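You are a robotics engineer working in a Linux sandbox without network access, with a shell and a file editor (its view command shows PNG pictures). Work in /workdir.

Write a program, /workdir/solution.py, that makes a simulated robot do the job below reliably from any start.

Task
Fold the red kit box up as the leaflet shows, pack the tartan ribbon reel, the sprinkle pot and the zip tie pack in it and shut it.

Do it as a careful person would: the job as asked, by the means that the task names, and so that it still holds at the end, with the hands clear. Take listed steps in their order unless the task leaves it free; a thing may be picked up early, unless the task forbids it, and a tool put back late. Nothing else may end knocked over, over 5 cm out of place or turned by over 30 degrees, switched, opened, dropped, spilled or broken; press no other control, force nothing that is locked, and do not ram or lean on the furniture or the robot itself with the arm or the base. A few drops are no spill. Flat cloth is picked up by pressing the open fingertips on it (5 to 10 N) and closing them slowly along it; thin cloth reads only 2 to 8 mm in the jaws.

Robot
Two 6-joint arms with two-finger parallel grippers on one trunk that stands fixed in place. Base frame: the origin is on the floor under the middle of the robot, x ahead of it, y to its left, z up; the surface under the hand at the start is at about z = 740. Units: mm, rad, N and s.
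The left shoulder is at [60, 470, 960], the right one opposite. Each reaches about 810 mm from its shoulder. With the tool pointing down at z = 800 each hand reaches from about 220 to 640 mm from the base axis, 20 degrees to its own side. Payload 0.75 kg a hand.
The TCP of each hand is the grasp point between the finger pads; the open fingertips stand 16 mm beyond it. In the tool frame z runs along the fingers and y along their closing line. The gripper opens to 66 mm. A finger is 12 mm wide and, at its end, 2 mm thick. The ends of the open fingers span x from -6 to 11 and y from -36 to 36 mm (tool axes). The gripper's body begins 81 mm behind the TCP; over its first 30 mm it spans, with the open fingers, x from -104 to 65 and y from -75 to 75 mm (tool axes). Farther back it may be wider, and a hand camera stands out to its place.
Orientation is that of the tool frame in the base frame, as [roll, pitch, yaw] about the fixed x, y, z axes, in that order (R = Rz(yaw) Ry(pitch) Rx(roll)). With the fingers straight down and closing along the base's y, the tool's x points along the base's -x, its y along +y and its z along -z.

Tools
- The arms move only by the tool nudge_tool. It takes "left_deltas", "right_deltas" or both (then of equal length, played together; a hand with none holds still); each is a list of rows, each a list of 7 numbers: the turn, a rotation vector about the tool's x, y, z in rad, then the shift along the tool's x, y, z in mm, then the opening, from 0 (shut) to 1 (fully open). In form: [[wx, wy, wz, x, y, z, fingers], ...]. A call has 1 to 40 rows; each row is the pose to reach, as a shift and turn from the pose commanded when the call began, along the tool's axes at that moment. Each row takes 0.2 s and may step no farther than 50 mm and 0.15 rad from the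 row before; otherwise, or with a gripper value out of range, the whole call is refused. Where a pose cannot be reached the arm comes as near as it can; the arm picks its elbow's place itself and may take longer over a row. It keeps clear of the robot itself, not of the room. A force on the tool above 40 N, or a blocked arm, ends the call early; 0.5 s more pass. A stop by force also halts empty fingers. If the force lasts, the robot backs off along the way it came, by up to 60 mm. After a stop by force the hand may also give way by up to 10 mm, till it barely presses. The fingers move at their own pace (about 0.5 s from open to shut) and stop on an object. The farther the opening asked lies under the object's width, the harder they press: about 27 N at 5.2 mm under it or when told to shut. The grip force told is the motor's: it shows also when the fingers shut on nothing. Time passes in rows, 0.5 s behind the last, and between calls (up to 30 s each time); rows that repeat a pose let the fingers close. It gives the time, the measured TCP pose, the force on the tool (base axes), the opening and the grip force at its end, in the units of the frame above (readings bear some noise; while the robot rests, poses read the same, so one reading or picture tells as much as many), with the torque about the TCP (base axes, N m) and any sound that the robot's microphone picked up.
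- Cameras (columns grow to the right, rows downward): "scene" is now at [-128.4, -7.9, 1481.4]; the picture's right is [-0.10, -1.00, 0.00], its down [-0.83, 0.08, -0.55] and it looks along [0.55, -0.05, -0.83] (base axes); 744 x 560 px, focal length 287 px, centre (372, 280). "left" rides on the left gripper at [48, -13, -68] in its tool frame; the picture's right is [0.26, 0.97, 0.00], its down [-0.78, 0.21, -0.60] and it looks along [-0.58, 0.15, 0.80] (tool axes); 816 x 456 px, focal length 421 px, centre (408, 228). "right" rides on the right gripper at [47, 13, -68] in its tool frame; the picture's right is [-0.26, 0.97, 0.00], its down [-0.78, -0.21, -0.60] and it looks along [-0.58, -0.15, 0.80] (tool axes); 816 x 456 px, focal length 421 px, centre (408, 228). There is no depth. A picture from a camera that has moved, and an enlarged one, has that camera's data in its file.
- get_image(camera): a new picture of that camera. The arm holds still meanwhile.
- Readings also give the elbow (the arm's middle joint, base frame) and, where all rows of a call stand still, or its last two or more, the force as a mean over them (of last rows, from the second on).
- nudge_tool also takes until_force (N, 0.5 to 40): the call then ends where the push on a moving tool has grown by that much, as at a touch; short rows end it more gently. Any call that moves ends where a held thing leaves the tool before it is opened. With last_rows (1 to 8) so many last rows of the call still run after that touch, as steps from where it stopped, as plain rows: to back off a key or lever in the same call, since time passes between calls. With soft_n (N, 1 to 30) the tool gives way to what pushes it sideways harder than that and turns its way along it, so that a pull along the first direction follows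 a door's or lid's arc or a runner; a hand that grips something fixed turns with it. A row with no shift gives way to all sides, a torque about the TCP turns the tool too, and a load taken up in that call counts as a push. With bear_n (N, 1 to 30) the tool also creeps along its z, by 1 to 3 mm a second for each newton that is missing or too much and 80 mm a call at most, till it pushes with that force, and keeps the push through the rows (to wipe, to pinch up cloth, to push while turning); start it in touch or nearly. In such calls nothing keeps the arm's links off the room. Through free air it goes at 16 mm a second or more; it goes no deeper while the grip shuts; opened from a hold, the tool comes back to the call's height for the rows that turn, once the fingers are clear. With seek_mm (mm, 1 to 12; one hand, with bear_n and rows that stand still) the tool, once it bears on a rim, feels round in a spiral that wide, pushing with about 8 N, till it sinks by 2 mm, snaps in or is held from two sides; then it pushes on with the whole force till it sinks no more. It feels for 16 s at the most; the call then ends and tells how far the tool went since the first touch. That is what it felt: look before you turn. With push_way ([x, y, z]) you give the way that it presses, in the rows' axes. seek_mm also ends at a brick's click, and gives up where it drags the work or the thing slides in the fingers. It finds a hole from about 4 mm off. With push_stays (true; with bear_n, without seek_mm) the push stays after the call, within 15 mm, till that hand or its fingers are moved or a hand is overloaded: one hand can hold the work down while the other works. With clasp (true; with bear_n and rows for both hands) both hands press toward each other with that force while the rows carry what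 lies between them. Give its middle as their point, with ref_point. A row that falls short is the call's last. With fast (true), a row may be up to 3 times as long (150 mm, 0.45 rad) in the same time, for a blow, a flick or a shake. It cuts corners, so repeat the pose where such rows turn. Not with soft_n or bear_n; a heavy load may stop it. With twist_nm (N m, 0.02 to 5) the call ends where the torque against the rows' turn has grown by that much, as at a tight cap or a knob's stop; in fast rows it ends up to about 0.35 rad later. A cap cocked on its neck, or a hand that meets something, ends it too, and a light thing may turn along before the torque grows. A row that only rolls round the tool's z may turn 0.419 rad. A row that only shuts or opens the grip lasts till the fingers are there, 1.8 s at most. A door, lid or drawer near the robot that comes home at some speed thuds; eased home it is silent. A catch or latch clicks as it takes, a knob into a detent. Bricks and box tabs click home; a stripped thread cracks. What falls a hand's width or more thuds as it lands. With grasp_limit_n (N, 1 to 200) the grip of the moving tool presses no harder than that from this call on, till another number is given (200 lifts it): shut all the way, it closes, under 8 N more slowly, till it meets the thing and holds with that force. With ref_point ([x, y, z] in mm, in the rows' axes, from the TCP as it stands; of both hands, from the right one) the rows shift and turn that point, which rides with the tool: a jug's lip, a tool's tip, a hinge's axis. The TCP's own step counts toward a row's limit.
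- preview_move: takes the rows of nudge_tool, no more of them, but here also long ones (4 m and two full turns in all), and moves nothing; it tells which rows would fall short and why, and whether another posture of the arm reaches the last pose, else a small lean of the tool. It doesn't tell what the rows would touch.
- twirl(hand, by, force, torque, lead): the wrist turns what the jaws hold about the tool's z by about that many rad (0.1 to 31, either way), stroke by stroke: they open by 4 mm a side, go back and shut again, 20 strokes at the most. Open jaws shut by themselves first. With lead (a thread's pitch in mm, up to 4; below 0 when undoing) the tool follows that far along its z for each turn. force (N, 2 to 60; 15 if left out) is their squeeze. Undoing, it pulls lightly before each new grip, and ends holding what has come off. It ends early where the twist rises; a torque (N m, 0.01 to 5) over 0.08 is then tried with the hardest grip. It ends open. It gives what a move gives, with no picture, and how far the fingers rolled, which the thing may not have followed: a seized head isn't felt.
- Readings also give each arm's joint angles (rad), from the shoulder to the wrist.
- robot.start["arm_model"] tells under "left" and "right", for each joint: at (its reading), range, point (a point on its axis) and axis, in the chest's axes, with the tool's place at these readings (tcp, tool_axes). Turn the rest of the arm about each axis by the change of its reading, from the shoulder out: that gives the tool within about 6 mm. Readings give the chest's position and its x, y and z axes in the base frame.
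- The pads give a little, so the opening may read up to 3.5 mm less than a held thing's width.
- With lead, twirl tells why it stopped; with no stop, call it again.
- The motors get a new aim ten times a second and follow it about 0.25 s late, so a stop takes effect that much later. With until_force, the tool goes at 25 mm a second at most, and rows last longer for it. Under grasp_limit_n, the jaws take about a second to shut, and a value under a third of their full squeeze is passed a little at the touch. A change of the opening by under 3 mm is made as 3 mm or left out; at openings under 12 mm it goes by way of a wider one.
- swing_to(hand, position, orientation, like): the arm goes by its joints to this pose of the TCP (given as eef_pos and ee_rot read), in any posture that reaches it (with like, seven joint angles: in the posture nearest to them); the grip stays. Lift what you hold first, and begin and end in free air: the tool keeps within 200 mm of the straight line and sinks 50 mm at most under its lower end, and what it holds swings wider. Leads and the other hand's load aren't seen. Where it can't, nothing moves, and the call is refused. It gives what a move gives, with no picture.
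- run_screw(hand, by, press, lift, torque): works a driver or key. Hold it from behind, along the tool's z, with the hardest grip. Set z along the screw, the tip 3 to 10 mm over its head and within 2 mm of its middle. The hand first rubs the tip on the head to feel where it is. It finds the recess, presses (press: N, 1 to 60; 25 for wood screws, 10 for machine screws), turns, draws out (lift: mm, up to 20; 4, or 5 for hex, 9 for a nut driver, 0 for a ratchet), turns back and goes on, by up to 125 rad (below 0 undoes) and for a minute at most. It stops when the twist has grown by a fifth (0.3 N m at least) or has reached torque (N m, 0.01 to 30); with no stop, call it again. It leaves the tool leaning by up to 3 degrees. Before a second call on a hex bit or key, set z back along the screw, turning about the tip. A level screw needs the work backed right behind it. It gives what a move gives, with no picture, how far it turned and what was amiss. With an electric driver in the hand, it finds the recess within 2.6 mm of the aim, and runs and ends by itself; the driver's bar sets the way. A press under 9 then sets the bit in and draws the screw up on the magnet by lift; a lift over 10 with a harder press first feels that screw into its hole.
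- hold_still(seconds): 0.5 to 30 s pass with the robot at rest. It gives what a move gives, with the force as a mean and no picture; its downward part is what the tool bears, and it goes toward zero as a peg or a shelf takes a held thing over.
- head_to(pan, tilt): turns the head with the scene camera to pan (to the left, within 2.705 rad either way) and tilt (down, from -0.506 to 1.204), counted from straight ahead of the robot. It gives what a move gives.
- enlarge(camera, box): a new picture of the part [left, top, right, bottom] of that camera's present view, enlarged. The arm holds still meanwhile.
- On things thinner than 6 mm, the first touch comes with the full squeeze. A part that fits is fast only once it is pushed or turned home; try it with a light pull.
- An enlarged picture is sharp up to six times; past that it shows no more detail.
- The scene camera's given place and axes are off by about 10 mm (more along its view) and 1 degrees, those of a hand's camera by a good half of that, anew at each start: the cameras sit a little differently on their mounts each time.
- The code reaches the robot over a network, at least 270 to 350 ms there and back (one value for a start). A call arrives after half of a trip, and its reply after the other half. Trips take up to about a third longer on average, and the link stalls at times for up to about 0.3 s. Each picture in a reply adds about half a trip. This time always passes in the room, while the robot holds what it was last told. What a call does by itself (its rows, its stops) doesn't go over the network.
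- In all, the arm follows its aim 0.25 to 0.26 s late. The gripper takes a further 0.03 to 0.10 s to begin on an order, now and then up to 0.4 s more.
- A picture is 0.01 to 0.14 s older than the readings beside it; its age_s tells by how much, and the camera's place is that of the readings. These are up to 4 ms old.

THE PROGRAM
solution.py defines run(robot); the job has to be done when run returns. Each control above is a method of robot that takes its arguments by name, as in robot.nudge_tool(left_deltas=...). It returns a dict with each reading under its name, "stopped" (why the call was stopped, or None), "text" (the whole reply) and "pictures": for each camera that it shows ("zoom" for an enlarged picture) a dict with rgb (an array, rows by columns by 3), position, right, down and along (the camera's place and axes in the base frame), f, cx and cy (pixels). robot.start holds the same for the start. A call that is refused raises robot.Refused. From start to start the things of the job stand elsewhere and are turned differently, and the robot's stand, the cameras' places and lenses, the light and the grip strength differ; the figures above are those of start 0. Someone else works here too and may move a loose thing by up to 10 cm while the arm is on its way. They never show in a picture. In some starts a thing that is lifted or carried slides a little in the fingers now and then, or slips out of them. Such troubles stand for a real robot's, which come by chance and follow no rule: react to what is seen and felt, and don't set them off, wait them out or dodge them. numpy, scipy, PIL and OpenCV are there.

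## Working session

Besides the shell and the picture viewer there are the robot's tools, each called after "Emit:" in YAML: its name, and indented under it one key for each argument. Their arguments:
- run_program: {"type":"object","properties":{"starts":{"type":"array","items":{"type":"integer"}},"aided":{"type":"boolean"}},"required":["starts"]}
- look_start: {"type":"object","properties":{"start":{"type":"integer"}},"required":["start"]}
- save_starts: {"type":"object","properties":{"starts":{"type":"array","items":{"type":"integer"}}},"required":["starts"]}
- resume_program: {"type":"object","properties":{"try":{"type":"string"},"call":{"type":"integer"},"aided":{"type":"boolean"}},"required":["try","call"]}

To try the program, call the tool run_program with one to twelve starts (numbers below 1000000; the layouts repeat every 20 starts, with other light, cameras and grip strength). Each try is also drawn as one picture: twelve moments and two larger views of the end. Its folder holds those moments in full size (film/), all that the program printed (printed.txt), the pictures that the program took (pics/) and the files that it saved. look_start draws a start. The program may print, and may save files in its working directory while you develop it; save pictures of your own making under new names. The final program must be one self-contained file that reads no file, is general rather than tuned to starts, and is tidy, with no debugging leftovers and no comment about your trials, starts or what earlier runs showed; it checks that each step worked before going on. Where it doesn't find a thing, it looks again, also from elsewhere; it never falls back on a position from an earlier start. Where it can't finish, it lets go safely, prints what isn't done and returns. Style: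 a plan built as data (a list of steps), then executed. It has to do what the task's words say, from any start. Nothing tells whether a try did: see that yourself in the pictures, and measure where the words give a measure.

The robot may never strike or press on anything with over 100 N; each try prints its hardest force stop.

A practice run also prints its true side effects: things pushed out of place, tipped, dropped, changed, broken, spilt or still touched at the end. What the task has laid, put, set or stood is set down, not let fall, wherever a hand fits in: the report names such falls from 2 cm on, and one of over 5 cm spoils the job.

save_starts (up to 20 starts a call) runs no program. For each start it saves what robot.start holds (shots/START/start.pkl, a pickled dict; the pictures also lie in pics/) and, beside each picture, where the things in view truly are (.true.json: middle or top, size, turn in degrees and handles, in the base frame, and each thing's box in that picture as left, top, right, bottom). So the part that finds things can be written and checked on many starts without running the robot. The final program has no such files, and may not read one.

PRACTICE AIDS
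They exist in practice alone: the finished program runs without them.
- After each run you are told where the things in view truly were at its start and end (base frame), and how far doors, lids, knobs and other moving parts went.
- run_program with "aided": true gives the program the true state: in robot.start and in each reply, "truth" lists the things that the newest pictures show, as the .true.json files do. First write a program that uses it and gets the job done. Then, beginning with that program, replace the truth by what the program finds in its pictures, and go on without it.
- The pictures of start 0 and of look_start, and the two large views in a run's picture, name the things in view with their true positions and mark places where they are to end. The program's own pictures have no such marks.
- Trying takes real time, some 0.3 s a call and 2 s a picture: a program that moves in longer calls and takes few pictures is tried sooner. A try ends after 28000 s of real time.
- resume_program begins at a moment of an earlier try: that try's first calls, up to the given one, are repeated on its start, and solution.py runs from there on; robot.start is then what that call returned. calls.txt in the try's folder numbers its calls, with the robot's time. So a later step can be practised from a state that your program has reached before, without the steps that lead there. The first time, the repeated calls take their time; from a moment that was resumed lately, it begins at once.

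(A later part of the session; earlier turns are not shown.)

```bash
cd /workdir && cat src/a_base.py src/b_arm.py src/c_box.py
```

```text
"""Folds the red kit box as its leaflet shows, packs the three trims in it and shuts it.

The box is followed in the scene camera as a jointed model, and the flat blank serves as
the target on which cameras and arms are calibrated. One hand holds the box down while
the other folds. Card springs back, so each crease is bent past its angle and then looked
at again. PLAN, at the end of the file, lists the steps.

Lengths are in mm and forces in N; creases and leans are in degrees, joints in rad.
"""
import re
from collections import namedtuple
from functools import partial
from itertools import product

import cv2
import numpy as np
from scipy.optimize import least_squares
from scipy.spatial.transform import Rotation

TABLE = 740.0
X, Y, UP = np.eye(3)
NOTHING = np.zeros(3)
DOWN = np.diag([-1.0, 1.0, -1.0])


class Stuck(Exception):
    """A step cannot go on the way it was planned."""


# ---------------------------------------------------------------------------- geometry

def sin(degrees):
    return np.sin(np.radians(degrees))


def cos(degrees):
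    return np.cos(np.radians(degrees))


def tan(degrees):
    return np.tan(np.radians(degrees))


def norm(v):
    return np.linalg.norm(v, axis=-1)


def unit(v):
    v = np.asarray(v, float)
    return v / (norm(v)[..., None] + 1e-12)


def cross(a, b):
    return np.array([a[1] * b[2] - a[2] * b[1], a[2] * b[0] - a[0] * b[2],
                     a[0] * b[1] - a[1] * b[0]])


def spin(axis, angle):
    """Rotation about a unit axis by an angle in rad."""
    x, y, z = axis
    K = np.array([[0, -z, y], [z, 0, -x], [-y, x, 0]])
    return np.eye(3) + np.sin(angle) * K + (1 - np.cos(angle)) * K @ K


def turn(axis, degrees):
    return spin(axis, np.radians(degrees))


def rotvec(R):
    return Rotation.from_matrix(R).as_rotvec()


def frame(z, y):
    """Orientation with the given z axis and a y axis as near as can be to the given one."""
    z = unit(z)
    y = unit(y - z * (z @ y))
    return np.array([cross(y, z), y, z]).T


def pose(R, p):
    T = np.eye(4)
    T[:3, :3], T[:3, 3] = R, p
    return T


def on_table(x, y, yaw):
    return pose(turn(UP, yaw), (x, y, TABLE))


def heading(T):
    return np.degrees(np.arctan2(T[1, 0], T[0, 0]))


def twist(x):
    """Pose from a rotation vector and a shift."""
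    return pose(spin(unit(x[:3]), norm(x[:3])), x[3:6])


def inv(T):
    return pose(T[:3, :3].T, -T[:3, :3].T @ T[:3, 3])


def apply(T, points):
    return np.asarray(points, float) @ T[:3, :3].T + T[:3, 3]


def shifted(T, by):
    return pose(T[:3, :3], T[:3, 3] + by)


def between(A, B, t):
    step = twist(np.r_[rotvec(A[:3, :3].T @ B[:3, :3]) * t, NOTHING])
    return shifted(A @ step, (B[:3, 3] - A[:3, 3]) * t)


def count_steps(A, B, length, angle):
    """How many steps of at most this length and angle (rad) lead from pose A to pose B."""
    need = max(norm(B[:3, 3] - A[:3, 3]) / length, norm(rotvec(A[:3, :3].T @ B[:3, :3])) / angle)
    return max(1, int(np.ceil(need - 1e-6)))


def line(A, B, length, angle):
    n = count_steps(A, B, length, angle)
    return [between(A, B, k / n) for k in range(1, n + 1)]


def block_distance(points, low, high):
    """Signed distance of points from an axis-aligned block."""
    d = np.maximum(np.asarray(low) - points, points - np.asarray(high))
    return norm(np.maximum(d, 0)) + np.minimum(d.max(-1), 0)


# ---------------------------------------------------------------------------- the arms

SIGN = {'left': -1.0, 'right': 1.0}
OTHER = {'left': 'right', 'right': 'left'}
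SHOULDER = {hand: np.array([60, -470 * s, 960.0]) for hand, s in SIGN.items()}
JOINT_LOW = np.array([-3.054, -1.815, 0.035, -3.054, -1.832, -3.054])
JOINT_HIGH = np.array([3.054, 1.221, 3.106, 3.054, 2.199, 3.054])
FLANGE = np.array([[0, 0, 1.0], [0, 1, 0], [-1, 0, 0]])
UPPER_ARM, CRANK, FOREARM, HAND = np.hypot(60, 300), np.arctan2(60, 300), 300.0, 200.0
FULL_GAP = 66.0
TIP_Z, TIP_X = 15.6, (-2.84, 7.06)

# How the soft joints fall short: sag per N m of weight, friction band, stiffness in N m/rad.
SAG = np.array([0, 2.85, 1.5, 9, 5, 0]) * 1e-3
BAND = np.array([3, 12.5, 8, 3, 5, 3.3]) * 1e-3
BAND_PER_LOAD = np.array([0, 1, 0, 0, 0, 0]) * 1e-3
STIFFNESS = np.array([150, 265, 227, 100, 150, 30.0])


def linkage(hand, q):
    """The tool's pose, and a point on each joint's axis and that axis."""
    s, shoulder = SIGN[hand], SHOULDER[hand]
    R0 = spin(UP, s * q[0])
    elbow = shoulder + R0 @ spin(Y, q[1]) @ (60, 0, 300)
    R2 = R0 @ spin(Y, q[1] + q[2] - np.pi / 2)
    wrist = elbow + FOREARM * R2[:, 0]
    R3 = R2 @ spin(X, s * q[3])
    R5 = R3 @ spin(Y, q[4]) @ spin(X, s * q[5])
    points = np.array([shoulder, shoulder, elbow, wrist, wrist, wrist])
    axes = np.array([s * UP, R0[:, 1], R0[:, 1], s * R2[:, 0], R3[:, 1], s * R5[:, 0]])
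    return pose(R5 @ FLANGE, wrist + HAND * R5[:, 0]), points, axes


def fk(hand, q):
    return linkage(hand, q)[0]


def ik(hand, T, near=None):
    """Joint angles (elbow up) for a tool pose, or None where it is out of reach."""
    s, d = SIGN[hand], T[:3, 3] - HAND * T[:3, 2] - SHOULDER[hand]
    out, far = np.hypot(d[0], d[1]), norm(d)
    if far > UPPER_ARM + FOREARM - 1:
        return None
    spread = np.clip((UPPER_ARM ** 2 + far ** 2 - FOREARM ** 2) / (2 * UPPER_ARM * far), -1, 1)
    upper = np.pi / 2 - np.arctan2(d[2], out) - np.arccos(spread)
    fore = np.arctan2(UPPER_ARM * np.cos(upper) - d[2], out - UPPER_ARM * np.sin(upper))
    swing = np.arctan2(d[1], d[0])
    M = (spin(UP, swing) @ spin(Y, fore)).T @ T[:3, :3] @ FLANGE.T
    rolls = s * np.arctan2((M[1, 0], M[0, 1]), (-M[2, 0], M[0, 2]))
    q = np.array([s * swing, upper - CRANK, fore - upper + CRANK + np.pi / 2,
                  rolls[0], np.arccos(np.clip(M[0, 0], -1, 1)), rolls[1]])
    if near is None:
        return q
    flipped = q * (1, 1, 1, 1, -1, 1) - np.pi * np.sign(q) * (0, 0, 0, 1, 0, 1)
    return min(q, flipped, key=lambda option: np.abs(option - near).sum())


def margin(q):
    """How far a posture keeps from the joints' limits."""
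    return -1 if q is None else min((q - JOINT_LOW).min(), (JOINT_HIGH - q).min())


def tip(gap=0, side=0):
    """A fingertip (side 1 or -1), or the point between the two, in the tool frame."""
    return np.array([np.mean(TIP_X), side * gap / 2, TIP_Z])


def jacobian(hand, q):
    T, points, axes = linkage(hand, q)
    return np.r_[np.cross(axes, apply(T, tip()) - points).T / 1000, axes.T]


def weight_torques(hand, q):
    T, points, axes = linkage(hand, q)
    torques = np.zeros(6)
    for kg, middle, joints in ((0.9, points[2], 2), (0.55, points[3], 4),
                               (0.9, apply(T, (-8, 0, -110)), 6)):
        levers = (np.cross(UP, middle - points) * axes).sum(1)
        torques[:joints] += 9.81e-3 * kg * levers[:joints]
    return torques


def hand_outline(hand):
    """Points on the hand's surface in the tool frame, and how each moves as the jaws open."""
    fingers = [(x, side * y, TIP_Z - d, side / 2) for d in (0, 10, 22, 36, 50, 66, 86)
               for side in (1, -1) for x in (TIP_X[0] - .365 * min(d, 70), TIP_X[1] + .194 * d)
               for y in (.1 * d, 1.75 + .46 * min(d, 62))]
    rail = product((-25, 25), np.linspace(-75, 75, 7), (-76, -102), [0])
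    camera = [(x, 13 * SIGN[hand] + y, z, 0) for x, z in ((38, -62), (65, -82), (60, -110))
              for y in (-22, 22)]
    motor = product((-104, -65), (-30, 30), (-90, -135), [0])
    return np.array([*fingers, *rail, *camera, *motor], float)


HAND_OUTLINE = {hand: hand_outline(hand) for hand in SIGN}


def hand_points(hand, gap):
    """The hand's outline at an opening; the first 24 points lie near the fingertips."""
    return HAND_OUTLINE[hand][:, :3] + HAND_OUTLINE[hand][:, 3:] * gap * Y


def arm_spheres(hand, q, gap):
    """Spheres (x, y, z, radius) that stand in for the hand and the forearm."""
    T, points, _ = linkage(hand, q)
    spheres = [(0, side * (gap / 2 + y), z, r) for side in (1, -1)
               for y, z, r in ((2, 8, 8), (7, -12, 14), (13, -35, 21), (17, -60, 27))]
    spheres += [(0, y, -88, 28) for y in (-55, -28, 0, 28, 55)]
    spheres += [(48, 13 * SIGN[hand], -84, 30), (-48, 0, -112, 32), (-80, 0, -112, 32),
                (0, 0, -125, 42), (0, 0, -165, 42), (0, 0, -205, 48)]
    spheres = np.array(spheres, float)
    forearm = points[3] + np.outer((.15, .35, .55, .75, 1), points[2] - points[3])
    return np.r_[np.c_[apply(T, spheres[:, :3]), spheres[:, 3]], np.c_[forearm, [45] * 5]]


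def sphere_gap(A, B):
    return (norm(A[:, None, :3] - B[None, :, :3]) - A[:, None, 3] - B[None, :, 3]).min()


# ---------------------------------------------------------------------------- the box
# The box frame has its origin under the middle of the base, y toward the lid and x toward
# the right side. Panels are given as they lie in the flat blank; 0 degrees is flat.

CARD = 3.0
Panel = namedtuple('Panel', 'parent hinge way outline')


def box_panels():
    def across(parent, y, way, half):
        return Panel(parent, (0, y, CARD / 2), way * Y, half + [(-a, b) for a, b in half[::-1]])

    panels = {
        'base': across(None, 0, 0, [(96.4, -101.7), (96.4, 101.7)]),
        'front wall': across('base', -101.7, -1, [(97.5, -152.6), (97.5, -101.7)]),
        'wall top': across('front wall', -152.6, -1, [(93, -159.5), (93, -152.6)]),
        'inner wall': across('wall top', -159.5, -1, [
            (35, -207.5), (37, -210.5), (69, -210.5), (71, -207.5), (90.3, -207.5), (93, -159.5)]),
        'back wall': across('base', 101.7, 1, [(96, 101.7), (96, 152.7)]),
        'lid': across('back wall', 152.7, 1, [(92, 152.7), (92, 346)]),
        'flap': across('lid', 346, 1, [(86.5, 346), (75.5, 389)])}
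    for side, s in (('right', 1), ('left', -1)):
        for name, parent, hinge, way, outline in (
                ('side', 'base', (96.4, 0), s * X,
                 [(96.4, -98.3), (146.6, -98.3), (146.6, 98.3), (96.4, 98.3)]),
                ('front ear', f'{side} side', (121, -98.3), -Y,
                 [(99.4, -157.3), (134.5, -157.3), (144.3, -138), (144.3, -98.3), (99.4, -98.3)]),
                ('back ear', f'{side} side', (121, 98.3), Y,
                 [(99.4, 98.3), (144.5, 98.3), (144.5, 137), (135, 156.3), (99.4, 156.3)]),
                ('wing', 'lid', (92, 250), s * X,
                 [(92, 158.5), (100, 160), (109, 166), (117.5, 176), (126, 189.5), (134.5, 206),
                  (134.5, 322.5), (92, 338.5)])):
            panels[f'{side} {name}'] = Panel(parent, (s * hinge[0], hinge[1], CARD / 2), way,
                                             [(s * x, y) for x, y in outline][::s])
    return panels


PANELS = box_panels()
NAMES = list(PANELS)
HINGES = NAMES[1:]
FLAT = dict.fromkeys(HINGES, 0.0)
CORNERS = {name: np.c_[p.outline, np.zeros(len(p.outline))] for name, p in PANELS.items()}
ROLL = ('front wall', 'wall top', 'inner wall')
BACK = ('back wall', 'lid', 'flap')
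WINGS = ('right wing', 'left wing')


def carries(hinge, name):
    """Whether a panel moves with a hinge."""
    return name == hinge or name is not None and carries(hinge, PANELS[name].parent)


def family(hinge):
    return [name for name in NAMES if carries(hinge, name)]


CARRIED = np.array([[carries(hinge, name) for hinge in HINGES] for name in NAMES])


def place(name, angles):
    """Pose of a panel in the box frame; creases that are not given lie flat."""
    return np.eye(4) if name == 'base' else place(PANELS[name].parent, angles) @ bend(name, angles)


def bend(name, angles):
    panel = PANELS[name]
    R = turn(cross(panel.way, UP), angles.get(name, 0))
    return pose(R, panel.hinge - R @ panel.hinge)


def places(angles):
    """Poses of all panels, in the order of NAMES."""
    found = {'base': np.eye(4)}
    for name in HINGES:
        found[name] = found[PANELS[name].parent] @ bend(name, angles)
    return np.array(list(found.values()))


def rim_samples(spacing):
    """Points along every outline: panel, point, direction, and whether the edge is a cut."""
    rows = []
    for k, name in enumerate(NAMES):
        creases = [p for n, p in PANELS.items() if name in (n, p.parent) and p.parent]
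        for a, b in zip(CORNERS[name], np.roll(CORNERS[name], -1, 0)):
            cut = not any(abs((a - p.hinge) @ p.way) + abs((b - p.hinge) @ p.way) < 1
                          for p in creases)
            n = int(norm(b - a) / spacing + .3)
            rows += [(k, a + (b - a) * (i + .5) / n, unit(b - a), cut) for i in range(n)]
    return [np.array(column) for column in zip(*rows)]


def hull_planes():
    """For each panel, lines (a, b, c) that all have a x + b y + c < 0 inside it."""
    planes = np.tile([0, 0, -1.0], (len(NAMES), 8, 1))
    for k, name in enumerate(NAMES):
        hull = cv2.convexHull(np.float32(PANELS[name].outline))[:, 0]
        out = unit((np.roll(hull, -1, 0) - hull)[:, ::-1] * (1, -1))
        planes[k, :len(hull)] = np.c_[out, -(out * hull).sum(1)]
    return planes


HULLS = hull_planes()


OUTLINE = rim_samples(18.0)


def box_points(B, angles):
    """Points along all edges of the box when it stands at B."""
    F = (B @ places(angles))[OUTLINE[0]]
    return np.einsum('nij,nj->ni', F[:, :3, :3], OUTLINE[1]) + F[:, :3, 3]
```

```bash
cd /workdir && cat src/j_lid.py src/z_run.py
```

```text
# ---------------------------------------------------------------------------- the lid

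LID = BACK + WINGS
FRONT_SPOTS = list(product((0, 30), (-40, -60), [19]))
LID_HOME = (380, -90)


def hinged(name, *angles):
    return place(name, dict(zip(BACK, angles)))


def flap_edge(job, x=0):
    return apply(place('flap', job.angles), (x, 389, 0))


def lift_keys(x, lean, flip):
    """Lifts the flat lid by the flap's edge, so that it stays a little off the table."""
    make, hinge = scooper(Y, lean, flip), np.array([x, 152.7, CARD / 2])
    return crack_keys(make, hinge, Y, 236.3, 12) + [
        make(hinge + 236 * arc(Y, 23), -2 * arc(Y, 30), 9), make(hinge + 260 * arc(Y, 18), step=9)]


def lift_lid(job):
    work = [Choice((lean / 4) ** 2 + (x / 60) ** 2, 'right', lift_keys(x, lean, flip), x)
            for x, lean, flip in product((0, -30, 30), (0, 4, -4), (1, -1))]
    planner = with_holder(job, work, LID, ['left'], FRONT_SPOTS,
                          lambda x, spot: askew(x - spot[0]))
    work, hold = arrange(job, LID_HOME, planner, ease=0.5)
    hold_down(job, hold)
    reach(job, 'right', work.keys)
    stroke(job, 'right', work.keys[1:], braced=True)


def raise_keys(edge, lean, flip):
    """Gets under the flap's edge and pushes lid and back wall up, and past upright."""
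    make = scooper(Y, lean, flip, 35)
    pointing = make(NOTHING).T[:3, 2]

    def at(angle, depth=45, step=11):
        F = hinged('flap', min(angle, 90), max(angle - 90, 0))
        way = pointing if angle < 55 else -F[:3, 1]
        return make(apply(F, (edge[0], 389, 0)) + depth * way, step=step)

    low = np.array([edge[0], edge[1], max(edge[2] - 25, -1)])
    first = np.degrees(np.arcsin(min(1, (edge[2] + 40) / 287)))
    keys = [make(low + (0, 22, 50)), make(low + 22 * Y, -2 * UP, rest=1),
            make(low - 18 * Y, -2 * UP)] + [at(angle) for angle in np.linspace(first, 120, 11)]
    keys += [keys[-1]._replace(rest=15)] + [at(a, step=16) for a in np.linspace(120, 45, 7)[1:]]
    return keys + [at(45, -25, 16)]


def raise_back(job):
    work = [Choice((lean / 15) ** 2 + (x / 60) ** 2, 'right',
                   raise_keys(flap_edge(job, x), lean, flip), None)
            for x, lean, flip in product((0, -30, 30), (0, 12, -12), (1, -1))]
    work_on_lid(job, work, ease=1.5)


def work_on_lid(job, work, ease=5):
    """Makes the best of the right hand's strokes while the left holds the box down."""
    work, hold = arrange(job, LID_HOME, with_holder(job, work, LID, ['left'], FRONT_SPOTS), ease=ease)
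    hold_down(job, hold)
    reach(job, 'right', work.keys)
    stroke(job, 'right', work.keys[1:])


def pinch_keys(at, now, top, dwell):
    """Pinches a panel, bends it to top and lets go where it comes to rest.

    at(angle) gives the tool's pose for each angle of the panel's crease.
    """
    start, end = Key(at(now), 44, step=7), Key(at(0.63 * top - 7), 24, rest=2)
    keys = [drawn_back(start, 50), start, start._replace(gap=0, rest=3)]
    keys += [Key(at(a), 0, step=9) for a in np.linspace(now, top, 11)[1:]]
    keys += [keys[-1]._replace(rest=dwell)]
    keys += [Key(at(a), 0, step=8) for a in np.linspace(top, 0.63 * top - 7, 5)[1:]]
    return keys + [end, drawn_back(end, 50)]


def fold_wing(job, side):
    name, s = f'{side} wing', SIGN[side]

    def at(flip, tilt, angle):
        way = (-s * tan(np.interp(angle, (40, 140), (10, tilt))), -1, 0)
        grip = key(frame(way, flip * UP), (s * 121, 308, CARD / 2), tip(), 0)
        return place(name, {**job.angles, name: angle}) @ grip.T

    work_on_lid(job, [
        Choice(abs(tilt - 30) / 5, 'right',
               pinch_keys(partial(at, flip, tilt), job.angles[name], overbend(job, name), 70), None)
        for flip, tilt in product((1, -1), (30, 24, 36))])


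def fold_flap(job):
    top = overbend(job, 'flap')

    def at(x, flip, low, angle):
        share = np.interp(angle, (20, top), (1, low))
        grip = key(frame(-Y, flip * UP), (x, 366, CARD / 2), tip(), 0)
        return hinged('flap', *(share * job.angles[name] for name in BACK[:2]), angle) @ grip.T

    work_on_lid(job, [
        Choice(3 * (1 - low) + abs(x) / 40, 'right',
               pinch_keys(partial(at, x, flip, low), job.angles['flap'], top, 0), None)
        for x, flip, low in product((0, -30, 30), (1, -1), (1, 0.8, 0.6, 0.4))])


def camera_up(lean, toward):
    R = leaning(lean, toward, 1)
    return R if R[2, 0] > 0 else leaning(lean, toward, -1)


def lower_keys(job, R):
    """Pushes the lid from behind until it is ajar, and then down; the last three do that."""
    def at(wall, lid, along, force=0, step=9, off=0):
        F = hinged('lid', wall, lid)
        return key(R, apply(F, (0, 152.7 + along, -3 - off)), tip(), 0, force * F[:3, 2], step)

    now = np.array([job.angles[name] for name in BACK[:2]])
    keys = [at(*now, 172, off=30), at(*now, 172, off=10)]
    keys += [at(*angles, 172) for angles in np.linspace(now, np.maximum(now, (68, 32)), 5)[1:]]
    keys += [at(76, max(32, now[1]), 120, 1), at(86, max(32, now[1]), 65, 2)]
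    keys += [at(90, max(lid, now[1]), 60, 3, step) for lid, step in ((36, 5), (45, 3), (55, 3),
                                                                     (63, 3), (72, 3))]
    return keys + [at(90, lid, 60, force, 2) for lid, force in ((72, 8), (78, 9), (86, 12))]


def flap_keys(job, R):
    """Comes down in front of the flap, pushes it in over the inner wall and comes off it."""
    def at(angle, offset, push=NOTHING, step=9):
        return key(R, apply(hinged('flap', 90, 72, angle), (0, 389, 0)) + offset, tip(), 40, push, step)

    now = job.angles['flap']
    before = [at(now, (0, -22, -8)), at(now, (0, -6, -12))]
    before.insert(0, lifted(before[0], 78 - before[0].T[2, 3], 9))
    push = [at(angle, -12 * UP, 7 * Y, 4) for angle in np.linspace(now + 5, 85, 3)]
    push.append(key(R, (0, -88, 58), tip(), 40, 6 * Y, 4))
    return before, push, [key(R, (0, *point), tip(), 40) for point in ((-104, 62), (-110, 85))]


def shut_lid(job):
    """The right hand brings the lid down while the left guides the flap in behind the front."""
    pushers = [Choice(abs(lean - 48) / 10 + abs(toward - 90) / 30, 'right',
                      lower_keys(job, camera_up(lean, toward)), None)
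               for lean, toward in product((40, 48, 55), (90, 70, 50))]
    guides = [Choice(abs(lean - 40) / 10 + abs(toward + 90) / 20, 'left',
                     press_keys(camera_up(lean, toward), (0, -98.5), 40, 15, 54.5), toward)
              for lean, toward in product((32, 40, 48), (-90, -80, -100))]
    pusher, guide = arrange(job, LID_HOME, lambda B: best_pair(
        Room(job, B, LID).rank(pushers), Room(job, B, FRONT).rank(guides)), ease=5)
    hold_down(job, guide)
    reach(job, 'right', pusher.keys)
    stroke(job, 'right', pusher.keys[1:-3])
    job.angles.update({'back wall': 90, 'lid': 72})
    job.look({'lid': (50, 84)})
    if job.angles['lid'] < 62:
        raise Stuck('the lid catches on something')
    R = camera_up(30, guide.tag)
    before, push, out = flap_keys(job, R)
    k = present(job, 'left')
    stroke(job, 'left', [lifted(k, 0), lifted(k, 6), *before])
    strokes(job, {'left': push, 'right': pusher.keys[-3:-2]})
    stroke(job, 'right', pusher.keys[-2:])
    press = press_keys(R, (0, -78), 40, 20, 54.5)
    stroke(job, 'left', [*out, lifted(press[0], 10), *press[1:]])
    job.angles.update(zip(BACK, (90, 92, 86)))
    let_go(job, 'right', 'left')
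    park(job, *SIGN)
    job.wait(3)
# ---------------------------------------------------------------------------- the plan
# A step says what it is to do, how, how to look at what came of it, and when it is done.

Step = namedtuple('Step', 'text act look done')
TRIES = 5


def creases(guesses):
    return partial(measure, guesses=guesses)


def folding(name, act, low, high, least, others={}):
    """A crease is done at its least angle, or a degree under that for each try made."""
    return Step(f'fold the {name}', act, creases({name: (low, high), **others}),
                lambda job: job.angles[name] >= least - job.attempt)


def packing(name):
    return Step(f'pack the {name}', partial(pack, name=name), partial(find_item, name=name),
                lambda job: name in job.packed)


def make_plan(job):
    """The steps in the leaflet's order; first comes the side for which the blank lies better."""
    sides = ('right', 'left') if job.box[0, 3] > 385 else ('left', 'right')
    return [
        *(folding(f'{side} side', partial(fold_side, side=side), 0, 112, 92,
                  dict.fromkeys(family(f'{side} side')[1:], (-70, 10))) for side in sides),
        *(folding(f'{side} {end} ear', partial(fold_ear, side=side, end=end), -60, 110, 79,
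                  {f'{side} side': (70, 104)}) for side in sides[::-1] for end in ('back', 'front')),
        Step('raise the front wall', raise_front,
             creases({'front wall': (0, 45), 'wall top': (0, 24)}), front_is_up),
        Step('tuck the inner wall in', tuck_front,
             creases({'front wall': (0, 96), 'wall top': (0, 96), 'inner wall': (0, 112)}),
             lambda job: job.clicks > 1 and roll_is_down(job)),
        Step('lift the lid off the table', lift_lid, creases({'lid': (0, 12), 'back wall': (0, 12)}),
             lambda job: flap_edge(job)[2] > 8),
        Step('raise the back wall', raise_back, creases({'back wall': (0, 50), 'lid': (0, 40)}),
             lambda job: job.angles['back wall'] + job.angles['lid'] > 35),
        *(folding(f'{side} wing', partial(fold_wing, side=side), 0, 110, 88.5,
                  {'lid': (-10, 30), 'flap': (-30, 10)}) for side in ('right', 'left')),
        folding('flap', fold_flap, -30, 85, 41, {'lid': (-10, 30)}),
        *map(packing, ITEMS),
        Step('shut the lid', shut_lid, creases({'lid': (20, 98), 'back wall': (25, 95)}),
             lambda job: job.angles['lid'] > 85 and job.angles['back wall'] > 84)]


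PREPARATION = [Step('find the blank', calibrate, lambda job: None, lambda job: job.calibrated)]


def attempt(job, step):
    """Makes one try at a step and looks at what came of it; says whether that could be seen."""
    try:
        try:
            step.act(job)
        except Moved:
            let_go(job, *SIGN)
        except Stuck as trouble:
            print(f'Trying to {step.text}: {trouble}.')
            back_off(job)
        step.look(job)
        return True
    except Stuck as trouble:
        print(f'After trying to {step.text}: {trouble}.')
        return False


def execute(job, steps):
    """Carries the steps out in their order; gives those that are left undone."""
    for k, step in enumerate(steps):
        seen, job.attempt = True, 0
        while not (seen and step.done(job)):
            if job.attempt == TRIES:
                return steps[k:]
            seen = attempt(job, step)
            job.attempt += 1
    return []


def run(robot):
    job = Job(robot)
    undone = execute(job, PREPARATION) or execute(job, make_plan(job))
    if undone:
        try:
            back_off(job)
        except Stuck as trouble:
            print(f'Parking the hands: {trouble}.')
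        print('Not done: ' + '; '.join(step.text for step in undone)
              + ('.' if job.calibrated else '; and so all of the job.'))
```

```bash
cd /workdir && cat src/g_plan.py
```

```text
# ---------------------------------------------------------------------------- planning and moving
# A stroke is a list of keys in the box frame: a tool pose, the opening, the force to push
# with, the mm to go in a row and the rows to rest. A choice is one way to make a stroke.

Key = namedtuple('Key', 'T gap push step rest', defaults=(NOTHING, 6, 0))
Choice = namedtuple('Choice', 'cost hand keys tag spheres', defaults=(None,))
ASIDE = {'left': pose(DOWN, (340, 260, 960)), 'right': pose(DOWN, (340, -380, 960))}
PARKED = {'left': pose(DOWN, (330, 480, 1000)), 'right': pose(DOWN, (330, -560, 1000))}


def key(R, point, touch, *rest, **named):
    """The key that has the tool's point touch at a point of the box frame."""
    return Key(pose(R, np.asarray(point, float) - R @ touch), *rest, **named)


def lifted(k, height, step=12):
    return k._replace(T=shifted(k.T, height * UP), push=NOTHING, step=step, rest=0)


def drawn_back(k, length, step=12):
    return k._replace(T=shifted(k.T, -length * k.T[:3, 2]), push=NOTHING, step=step, rest=0)


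def low_corner(R):
    """The x of the fingertip's edge that is lowest at this orientation."""
    return TIP_X[0] if R[2, 0] > 0.02 else TIP_X[1] if R[2, 0] < -0.02 else tip()[0]


def leaning(lean, toward, flip):
    """The tool leaning back toward a bearing, with the jaws across the lean."""
    way = np.array([cos(toward), sin(toward), 0])
    return frame(-way * tan(lean) - UP, flip * cross(UP, way))


def bearing(B, hand, spot):
    """The direction of the hand's shoulder from a spot, in the box frame."""
    d = apply(inv(B), SHOULDER[hand])[:2] - spot
    return np.degrees(np.arctan2(d[1], d[0]))


def strain(q):
    """How awkward a posture is; infinite where it is of no use."""
    if margin(q) < 0.1 or q[2] < 0.35 or q[4] < 0.25:
        return np.inf
    excess = ((1.2 - q[2]) / 0.35, (0.62 - q[2]) / 0.1, (0.55 - q[4]) / 0.2,
              (0.35 - margin(q)) / 0.2, (abs(q[3]) - 0.8) / 0.6)
    return sum(max(0, e) ** 2 for e in excess)


class Room:
    """What the hands keep clear of when the box stands at B, but for the things to touch."""

    def __init__(self, job, B, touch=(), least=4):
        self.B, self.least = B, least
        blocks = [b for name, b in {**job.things, **job.items}.items() if name not in touch]
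        self.things = len(blocks)
        blocks += [block._replace(pose=B @ block.pose) for block in job.packed.values()]
        for name, F in zip(NAMES, places(job.angles)):
            corners = CORNERS[name]
            if name not in touch and apply(F, corners)[:, 2].max() > 6:
                blocks.append(Block(B @ F, corners.min(0), corners.max(0) + CARD * UP))
        self.poses, self.low, self.high = (np.array(column) for column in zip(*blocks))

    def distances(self, points):
        local = (points - self.poses[:, None, :3, 3]) @ self.poses[:, :3, :3]
        return block_distance(local, self.low[:, None], self.high[:, None]).min(1)

    def box_gap(self, angles):
        return self.distances(box_points(self.B, angles))[:self.things].min()

    def hand_gap(self, hand, T, gap):
        points = apply(T, hand_points(hand, gap))
        return min(self.distances(points).min(), points[24:, 2].min() - TABLE)

    def rate(self, choice):
        """The choice with the cost of its postures added, or None if it cannot be made."""
        postures, cost, gap = [], 0, np.inf
        for k in choice.keys:
            q = ik(choice.hand, self.B @ k.T)
            cost = max(cost, strain(q))
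            if cost == np.inf or postures and np.abs(q - postures[-1]).max() > 1.5:
                return None
            postures.append(q)
        some = [*zip(postures, choice.keys)][::-max(1, len(postures) // 8)]
        for k in choice.keys[:2] + [k for _, k in some]:
            gap = min(gap, self.hand_gap(choice.hand, self.B @ k.T, k.gap))
            if gap < self.least:
                return None
        return choice._replace(cost=choice.cost + cost + (max(0, 16 - gap) / 6) ** 2,
                               spheres=[(q, k.gap) for q, k in some])

    def rank(self, choices, count=60):
        best = sorted(filter(None, map(self.rate, choices)), key=lambda c: c.cost)[:count]
        return [c._replace(spheres=np.concatenate([arm_spheres(c.hand, *s) for s in c.spheres]))
                for c in best]


def best_pair(first, second, mismatch=lambda a, b: 0):
    """The cheapest two choices that the two hands can make together: cost and the two."""
    best = (np.inf, None, None)
    for a, b in product(first, second):
        cost = a.cost + b.cost + mismatch(a.tag, b.tag)
        if a.hand != b.hand and cost < best[0]:
            gap = sphere_gap(a.spheres, b.spheres)
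            cost += np.inf if gap < 6 else (max(0, 35 - gap) / 12) ** 2
            best = min(best, (cost, a, b), key=lambda option: option[0])
    return best


def route(job, hand, T, gap):
    """A free way to T, as the poses up and across, and those down."""
    room, other, start = Room(job, job.box), job.arms[OTHER[hand]].spheres(), job.arms[hand].goal()
    random = np.random.default_rng(job.attempt)
    detours = [[], [ASIDE[hand]], [PARKED[hand]]] + [
        [shifted(between(start, T, random.uniform()), random.uniform((-120, -150, 0), (60, 150, 160)))]
        for _ in range(40)]

    def free(poses, least):
        return all(room.hand_gap(hand, P, gap) > least for P in poses)

    for clear, vias, height in product((14 if job.calibrated else 30, 5), detours,
                                       (810, 840, 870, 910, 960, 1020, 1080)):
        ends = [shifted(E, max(0, height - E[2, 3]) * UP) for E in (start, *vias, T)]
        postures = [ik(hand, E) for E in ends]
        if any(margin(q) < 0.06 or q[2] < 0.3 for q in postures):
            continue
        across = []
        for a, b in zip(postures, postures[1:]):
            n = max(np.abs(b - a).max() / 0.11, count_steps(fk(hand, a), fk(hand, b), 38, 0.125))
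            across += list(np.linspace(a, b, int(n) + 2)[1:])
        up, down = line(start, ends[0], 25, 0.1), line(ends[-1], T, 22, 0.1)
        if (free((fk(hand, q) for q in across[:-1]), clear)
                and all(sphere_gap(arm_spheres(hand, q, gap), other) > 8 for q in across[:-1])
                and all(free(leg, min(clear, room.hand_gap(hand, E, gap)) - 5)
                        for leg, E in ((up, start), (down, T)))):
            return up + [fk(hand, q) for q in across], down
    raise Stuck(f'there is no free way for the {hand} hand')


def go(job, hand, T, gap, check=None):
    """Takes a hand through free air to T; check is called before it comes down."""
    arm = job.arms[hand]
    if np.abs(arm.solve(T) - arm.q).max() < 0.06:
        return stroke(job, hand, [Key(inv(job.box) @ T, gap, step=8)])
    across, down = route(job, hand, T, max(gap, arm.gap))
    path = [(P, arm.gap if k < 2 else gap, NOTHING) for k, P in enumerate(across + down)]
    arm.trim = np.zeros(6)
    if check:
        job.play({hand: path[:len(across)]})
        check()
        path = path[len(across):]
    job.play({hand: path})


def reach(job, hand, keys, check=None):
    go(job, hand, job.box @ keys[0].T, keys[0].gap, check)


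def strokes(job, keys, braced=False, **options):
    """Takes each hand through its keys, all in the same time.

    In a braced stroke of one hand, the other, which holds the box down, pushes against it.
    """
    paths = {}
    for hand in keys:
        arm = job.arms[hand]
        arm.trim, path = np.zeros(6), [(arm.goal(), arm.gap, arm.push)]
        for k in keys[hand]:
            (A, gap, push), T, force = path[-1], job.box @ k.T, job.box[:3, :3] @ k.push
            n = max(count_steps(A, T, k.step, k.step / 90), int(norm(force - push) / 6 + .99))
            path += [(between(A, T, t), gap + (k.gap - gap) * t, push + (force - push) * t)
                     for t in np.minimum(np.arange(1, n + 1 + k.rest) / n, 1)]
        paths[hand] = path[1:]
        if braced:
            holder = job.arms[OTHER[hand]]
            paths[holder.hand] = [
                (holder.goal(), holder.gap, holder.push * UP - 0.6 * push * (X + Y))
                for *_, push in path[1:]]
    n = max(map(len, paths.values()))
    job.play({hand: [path[int(np.ceil((k + 1) * len(path) / n)) - 1] for k in range(n)]
              for hand, path in paths.items()}, **options)


def stroke(job, hand, keys, **options):
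    strokes(job, {hand: keys}, **options)


def present(job, hand):
    """The key that a hand is at."""
    arm = job.arms[hand]
    return Key(inv(job.box) @ arm.goal(), arm.gap, job.box[:3, :3].T @ arm.push)


def shortfall(job, hand):
    """By how much the fingertips have fallen short of their goal, in the box frame."""
    goal, there = apply(job.arms[hand].goal(), tip()), apply(job.where(hand), tip())
    return job.box[:3, :3].T @ (goal - there)


def settle(job, hand, tolerance=2, tries=2):
    """Leans on the joints until the hand is where it is meant to be."""
    arm = job.arms[hand]
    for _ in range(tries):
        if norm(shortfall(job, hand)) < tolerance:
            break
        arm.trim = np.clip(arm.trim + arm.q - job.joints(hand), -.05, .05)
        job.play({hand: [(arm.goal(), arm.gap, arm.push)] * 2})


def let_go(job, *hands):
    """Eases off whichever of the hands is pressing, and lifts it."""
    for hand in hands:
        if norm(job.arms[hand].push) > 0:
            k = present(job, hand)
            stroke(job, hand, [lifted(k, 0), lifted(k, 25)])


def park(job, *hands):
    let_go(job, *hands)
    for hand in sorted(hands, key=lambda h: -job.arms[h].goal()[2, 3]):
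        if count_steps(job.arms[hand].goal(), PARKED[hand], 20, 0.2) > 1:
            go(job, hand, PARKED[hand], job.arms[hand].gap)


def back_off(job):
    """Frees both hands after a mishap and brings them to their parking places."""
    for hand, arm in job.arms.items():
        k = Key(inv(job.box) @ job.where(hand), FULL_GAP, rest=3)
        if job.where(hand)[2, 3] < 980:
            for keys in ([k, drawn_back(k, 45, 9)], [k, lifted(k, 45)], [k]):
                try:
                    stroke(job, hand, keys, grasp_limit_n=200)
                    break
                except Stuck:
                    arm.q = job.joints(hand)
    for hand in SIGN:
        try:
            park(job, hand)
        except Stuck:
            job.arms[hand].q = job.joints(hand)
        job.swing(hand, PARKED[hand])


def measure(job, guesses):
    """Looks at creases, and takes the hands out of the view until the first can be seen."""
    idle = [hand for hand in SIGN if not job.arms[hand].push.any()]
    for hands in ((), idle[:1], idle, SIGN):
        park(job, *hands)
        try:
            if job.look(guesses) >= set(list(guesses)[:1]):
                return
        except Stuck:
            pass
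    raise Stuck('the box cannot be made out')


# ---------------------------------------------------------------------------- holding and sliding

def press_keys(R, spot, gap, force, level=CARD):
    touch = (low_corner(R), 0, TIP_Z)
    return [key(R, (*spot, level + 19), touch, gap), key(R, (*spot, level + 1), touch, gap),
            key(R, (*spot, level), touch, gap, -force * UP)]


def holds(job, B, hands, spots):
    """The ways to hold the box down with open fingertips at one of the spots (x, y, force)."""
    room, found, lightest = Room(job, B), [], min(spot[2] for spot in spots)
    for hand, (*spot, force) in product(hands, spots):
        found += room.rank([
            Choice((lean / 45) ** 2 + (force - lightest) / 3, hand,
                   press_keys(leaning(lean, bearing(B, hand, spot) + swing, flip), spot, 60, force),
                   spot)
            for lean, swing, flip in product((12, 24, 34, 44), (-45, -20, 0, 25), (1, -1))], 14)
    return sorted(found, key=lambda choice: choice.cost)


def make_way(job, choice):
    """Takes the other hand off if it stands where this choice needs room."""
    other = OTHER[choice.hand]
    let_go(job, *SIGN)
    if sphere_gap(job.arms[other].spheres(), choice.spheres) < 30:
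        go(job, other, ASIDE[other], job.arms[other].gap)


def hold_down(job, hold):
    make_way(job, hold)
    reach(job, hold.hand, hold.keys, job.check_box)
    stroke(job, hold.hand, hold.keys[1:3])
    job.check_box()


def sliders(job, goal):
    """Where to press to slide the box: with one hand if it needn't turn, or else with both."""
    room, arrived, ranked = Room(job, job.box), Room(job, goal), []
    reaches = {'left': (-30, -65) + (-130, -180) * int(job.angles['front wall'] < 5),
               'right': (30, 65) + (130, 230) * int(job.angles['back wall'] < 5)}
    turning = abs(heading(inv(job.box) @ goal)) > 0.1
    for hand, ys in reaches.items():
        choices = []
        for spot, lean, swing, flip in product(product((-55, 0, 55), ys), (8, 20, 28, 36, 44),
                                               (-45, -20, 0, 30), (1, -1)):
            R = leaning(lean, bearing(job.box, hand, spot) + swing, flip)
            cost = (lean / 30) ** 2 + (-abs(spot[1]) if turning else np.hypot(*spot)) / 150
            choices.append(Choice(cost, hand, press_keys(R, spot, 0, 11), spot))
        ranked.append(room.rank(filter(None, map(arrived.rate, choices)), 40))
    if turning:
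        return list(filter(None, best_pair(*ranked)[1:]))
    return sorted(ranked[0] + ranked[1], key=lambda choice: choice.cost)[:1]


def slide(job, goal, choices):
    """Slides the box over the table under the fingertips."""
    hands, start = [choice.hand for choice in choices], job.box
    make_way(job, choices[0])
    park(job, *(hand for hand in SIGN if hand not in hands))
    for choice in choices:
        reach(job, choice.hand, choice.keys, job.check_box if choice is choices[-1] else None)
    strokes(job, {choice.hand: choice.keys[1:] for choice in choices})
    for _ in range(3):
        if len(hands) == 1:
            goal = pose(job.box[:3, :3], goal[:3, 3])
        way = line(np.eye(4), inv(job.box) @ goal, 25, 0.1)
        grips = {hand: present(job, hand) for hand in hands}
        if not all(Room(job, goal, NAMES, 0).rate(Choice(0, hand, [k], None))
                   for hand, k in grips.items()):
            break
        strokes(job, {hand: [k._replace(T=M @ k.T, step=12) for M in way]
                      for hand, k in grips.items()})
        job.box = goal
        job.look()
        if count_steps(job.box, goal, 4, 0.02) == 1 or count_steps(job.box, start, 4, 0.02) == 1:
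            break
    eased = {hand: k._replace(T=shifted(k.T, -shortfall(job, hand) * (1, 1, 0)))
             for hand in hands for k in [present(job, hand)]}
    strokes(job, {hand: [k._replace(push=k.push / 2), lifted(k, 0), lifted(k, 25)]
                  for hand, k in eased.items()})


def arrange(job, home, planner, later={}, ease=1.5, enough=9):
    """Gives the planner's choices, after sliding the box near home if that serves them.

    later holds crease angles that also need room; ease is what it is worth not to slide.
    With each try the box may come closer to the things around it.
    """
    def remoteness(B):
        turned = heading(B) % 360 - 180
        return (((B[0, 3] - home[0]) / 28) ** 2 + ((B[1, 3] - home[1]) / 70) ** 2
                + (turned / 7) ** 2)

    def clearance(B):
        room = Room(job, B)
        return min(room.box_gap(job.angles), room.box_gap({**job.angles, **later}))

    def better_place(yaws):
        best, effort, goal, tried = plan[0] + remoteness(job.box) - ease, plan[0], None, 0
        grid = product(home[0] + np.arange(-90, 31, 15), home[1] + np.arange(-180, 31, 12), yaws)
        for B in sorted((on_table(*spot) for spot in grid), key=remoteness):
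            if effort < enough and remoteness(B) + effort > best or tried > 24 and best < np.inf:
                break
            if remoteness(B) < best and clearance(B) > least + 4:
                there, tried = planner(B)[0], tried + 1
                cost = there + remoteness(B) + max(0, 14 - clearance(B)) / 3
                if cost < best:
                    best, effort, goal = cost, there, B
        return goal

    least = max(1 - 4 * job.attempt, -10)
    for _ in range(2):
        plan = planner(job.box) if clearance(job.box) > least else (np.inf,)
        now = heading(job.box) % 360
        for yaws in ([now if abs(now - yaw) < 2 else yaw for yaw in range(150, 201, 10)], [now]):
            goal = better_place(yaws)
            choices = goal is not None and sliders(job, goal)
            if choices:
                slide(job, goal, choices)
                plan = planner(job.box)
            if choices or goal is None:
                break
        if plan[0] < np.inf:
            return plan[1:]
    raise Stuck('the hands find no postures for it')


def askew(offset):
    """The cost of pushing along a line that misses the holding hand by this much."""
    return (offset / 20) ** 2 if abs(offset) < 45 else np.inf


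def with_holder(job, work, touch, hands, spots, mismatch=lambda a, b: 0, least=4):
    """A planner for a stroke of one hand while the other holds the box down."""
    def planner(B):
        ranked = Room(job, B, touch, least).rank(work(B) if callable(work) else work)
        helpers = [hand for hand in hands if any(choice.hand != hand for choice in ranked)]
        return best_pair(ranked, holds(job, B, helpers, spots), mismatch)
    return planner
```

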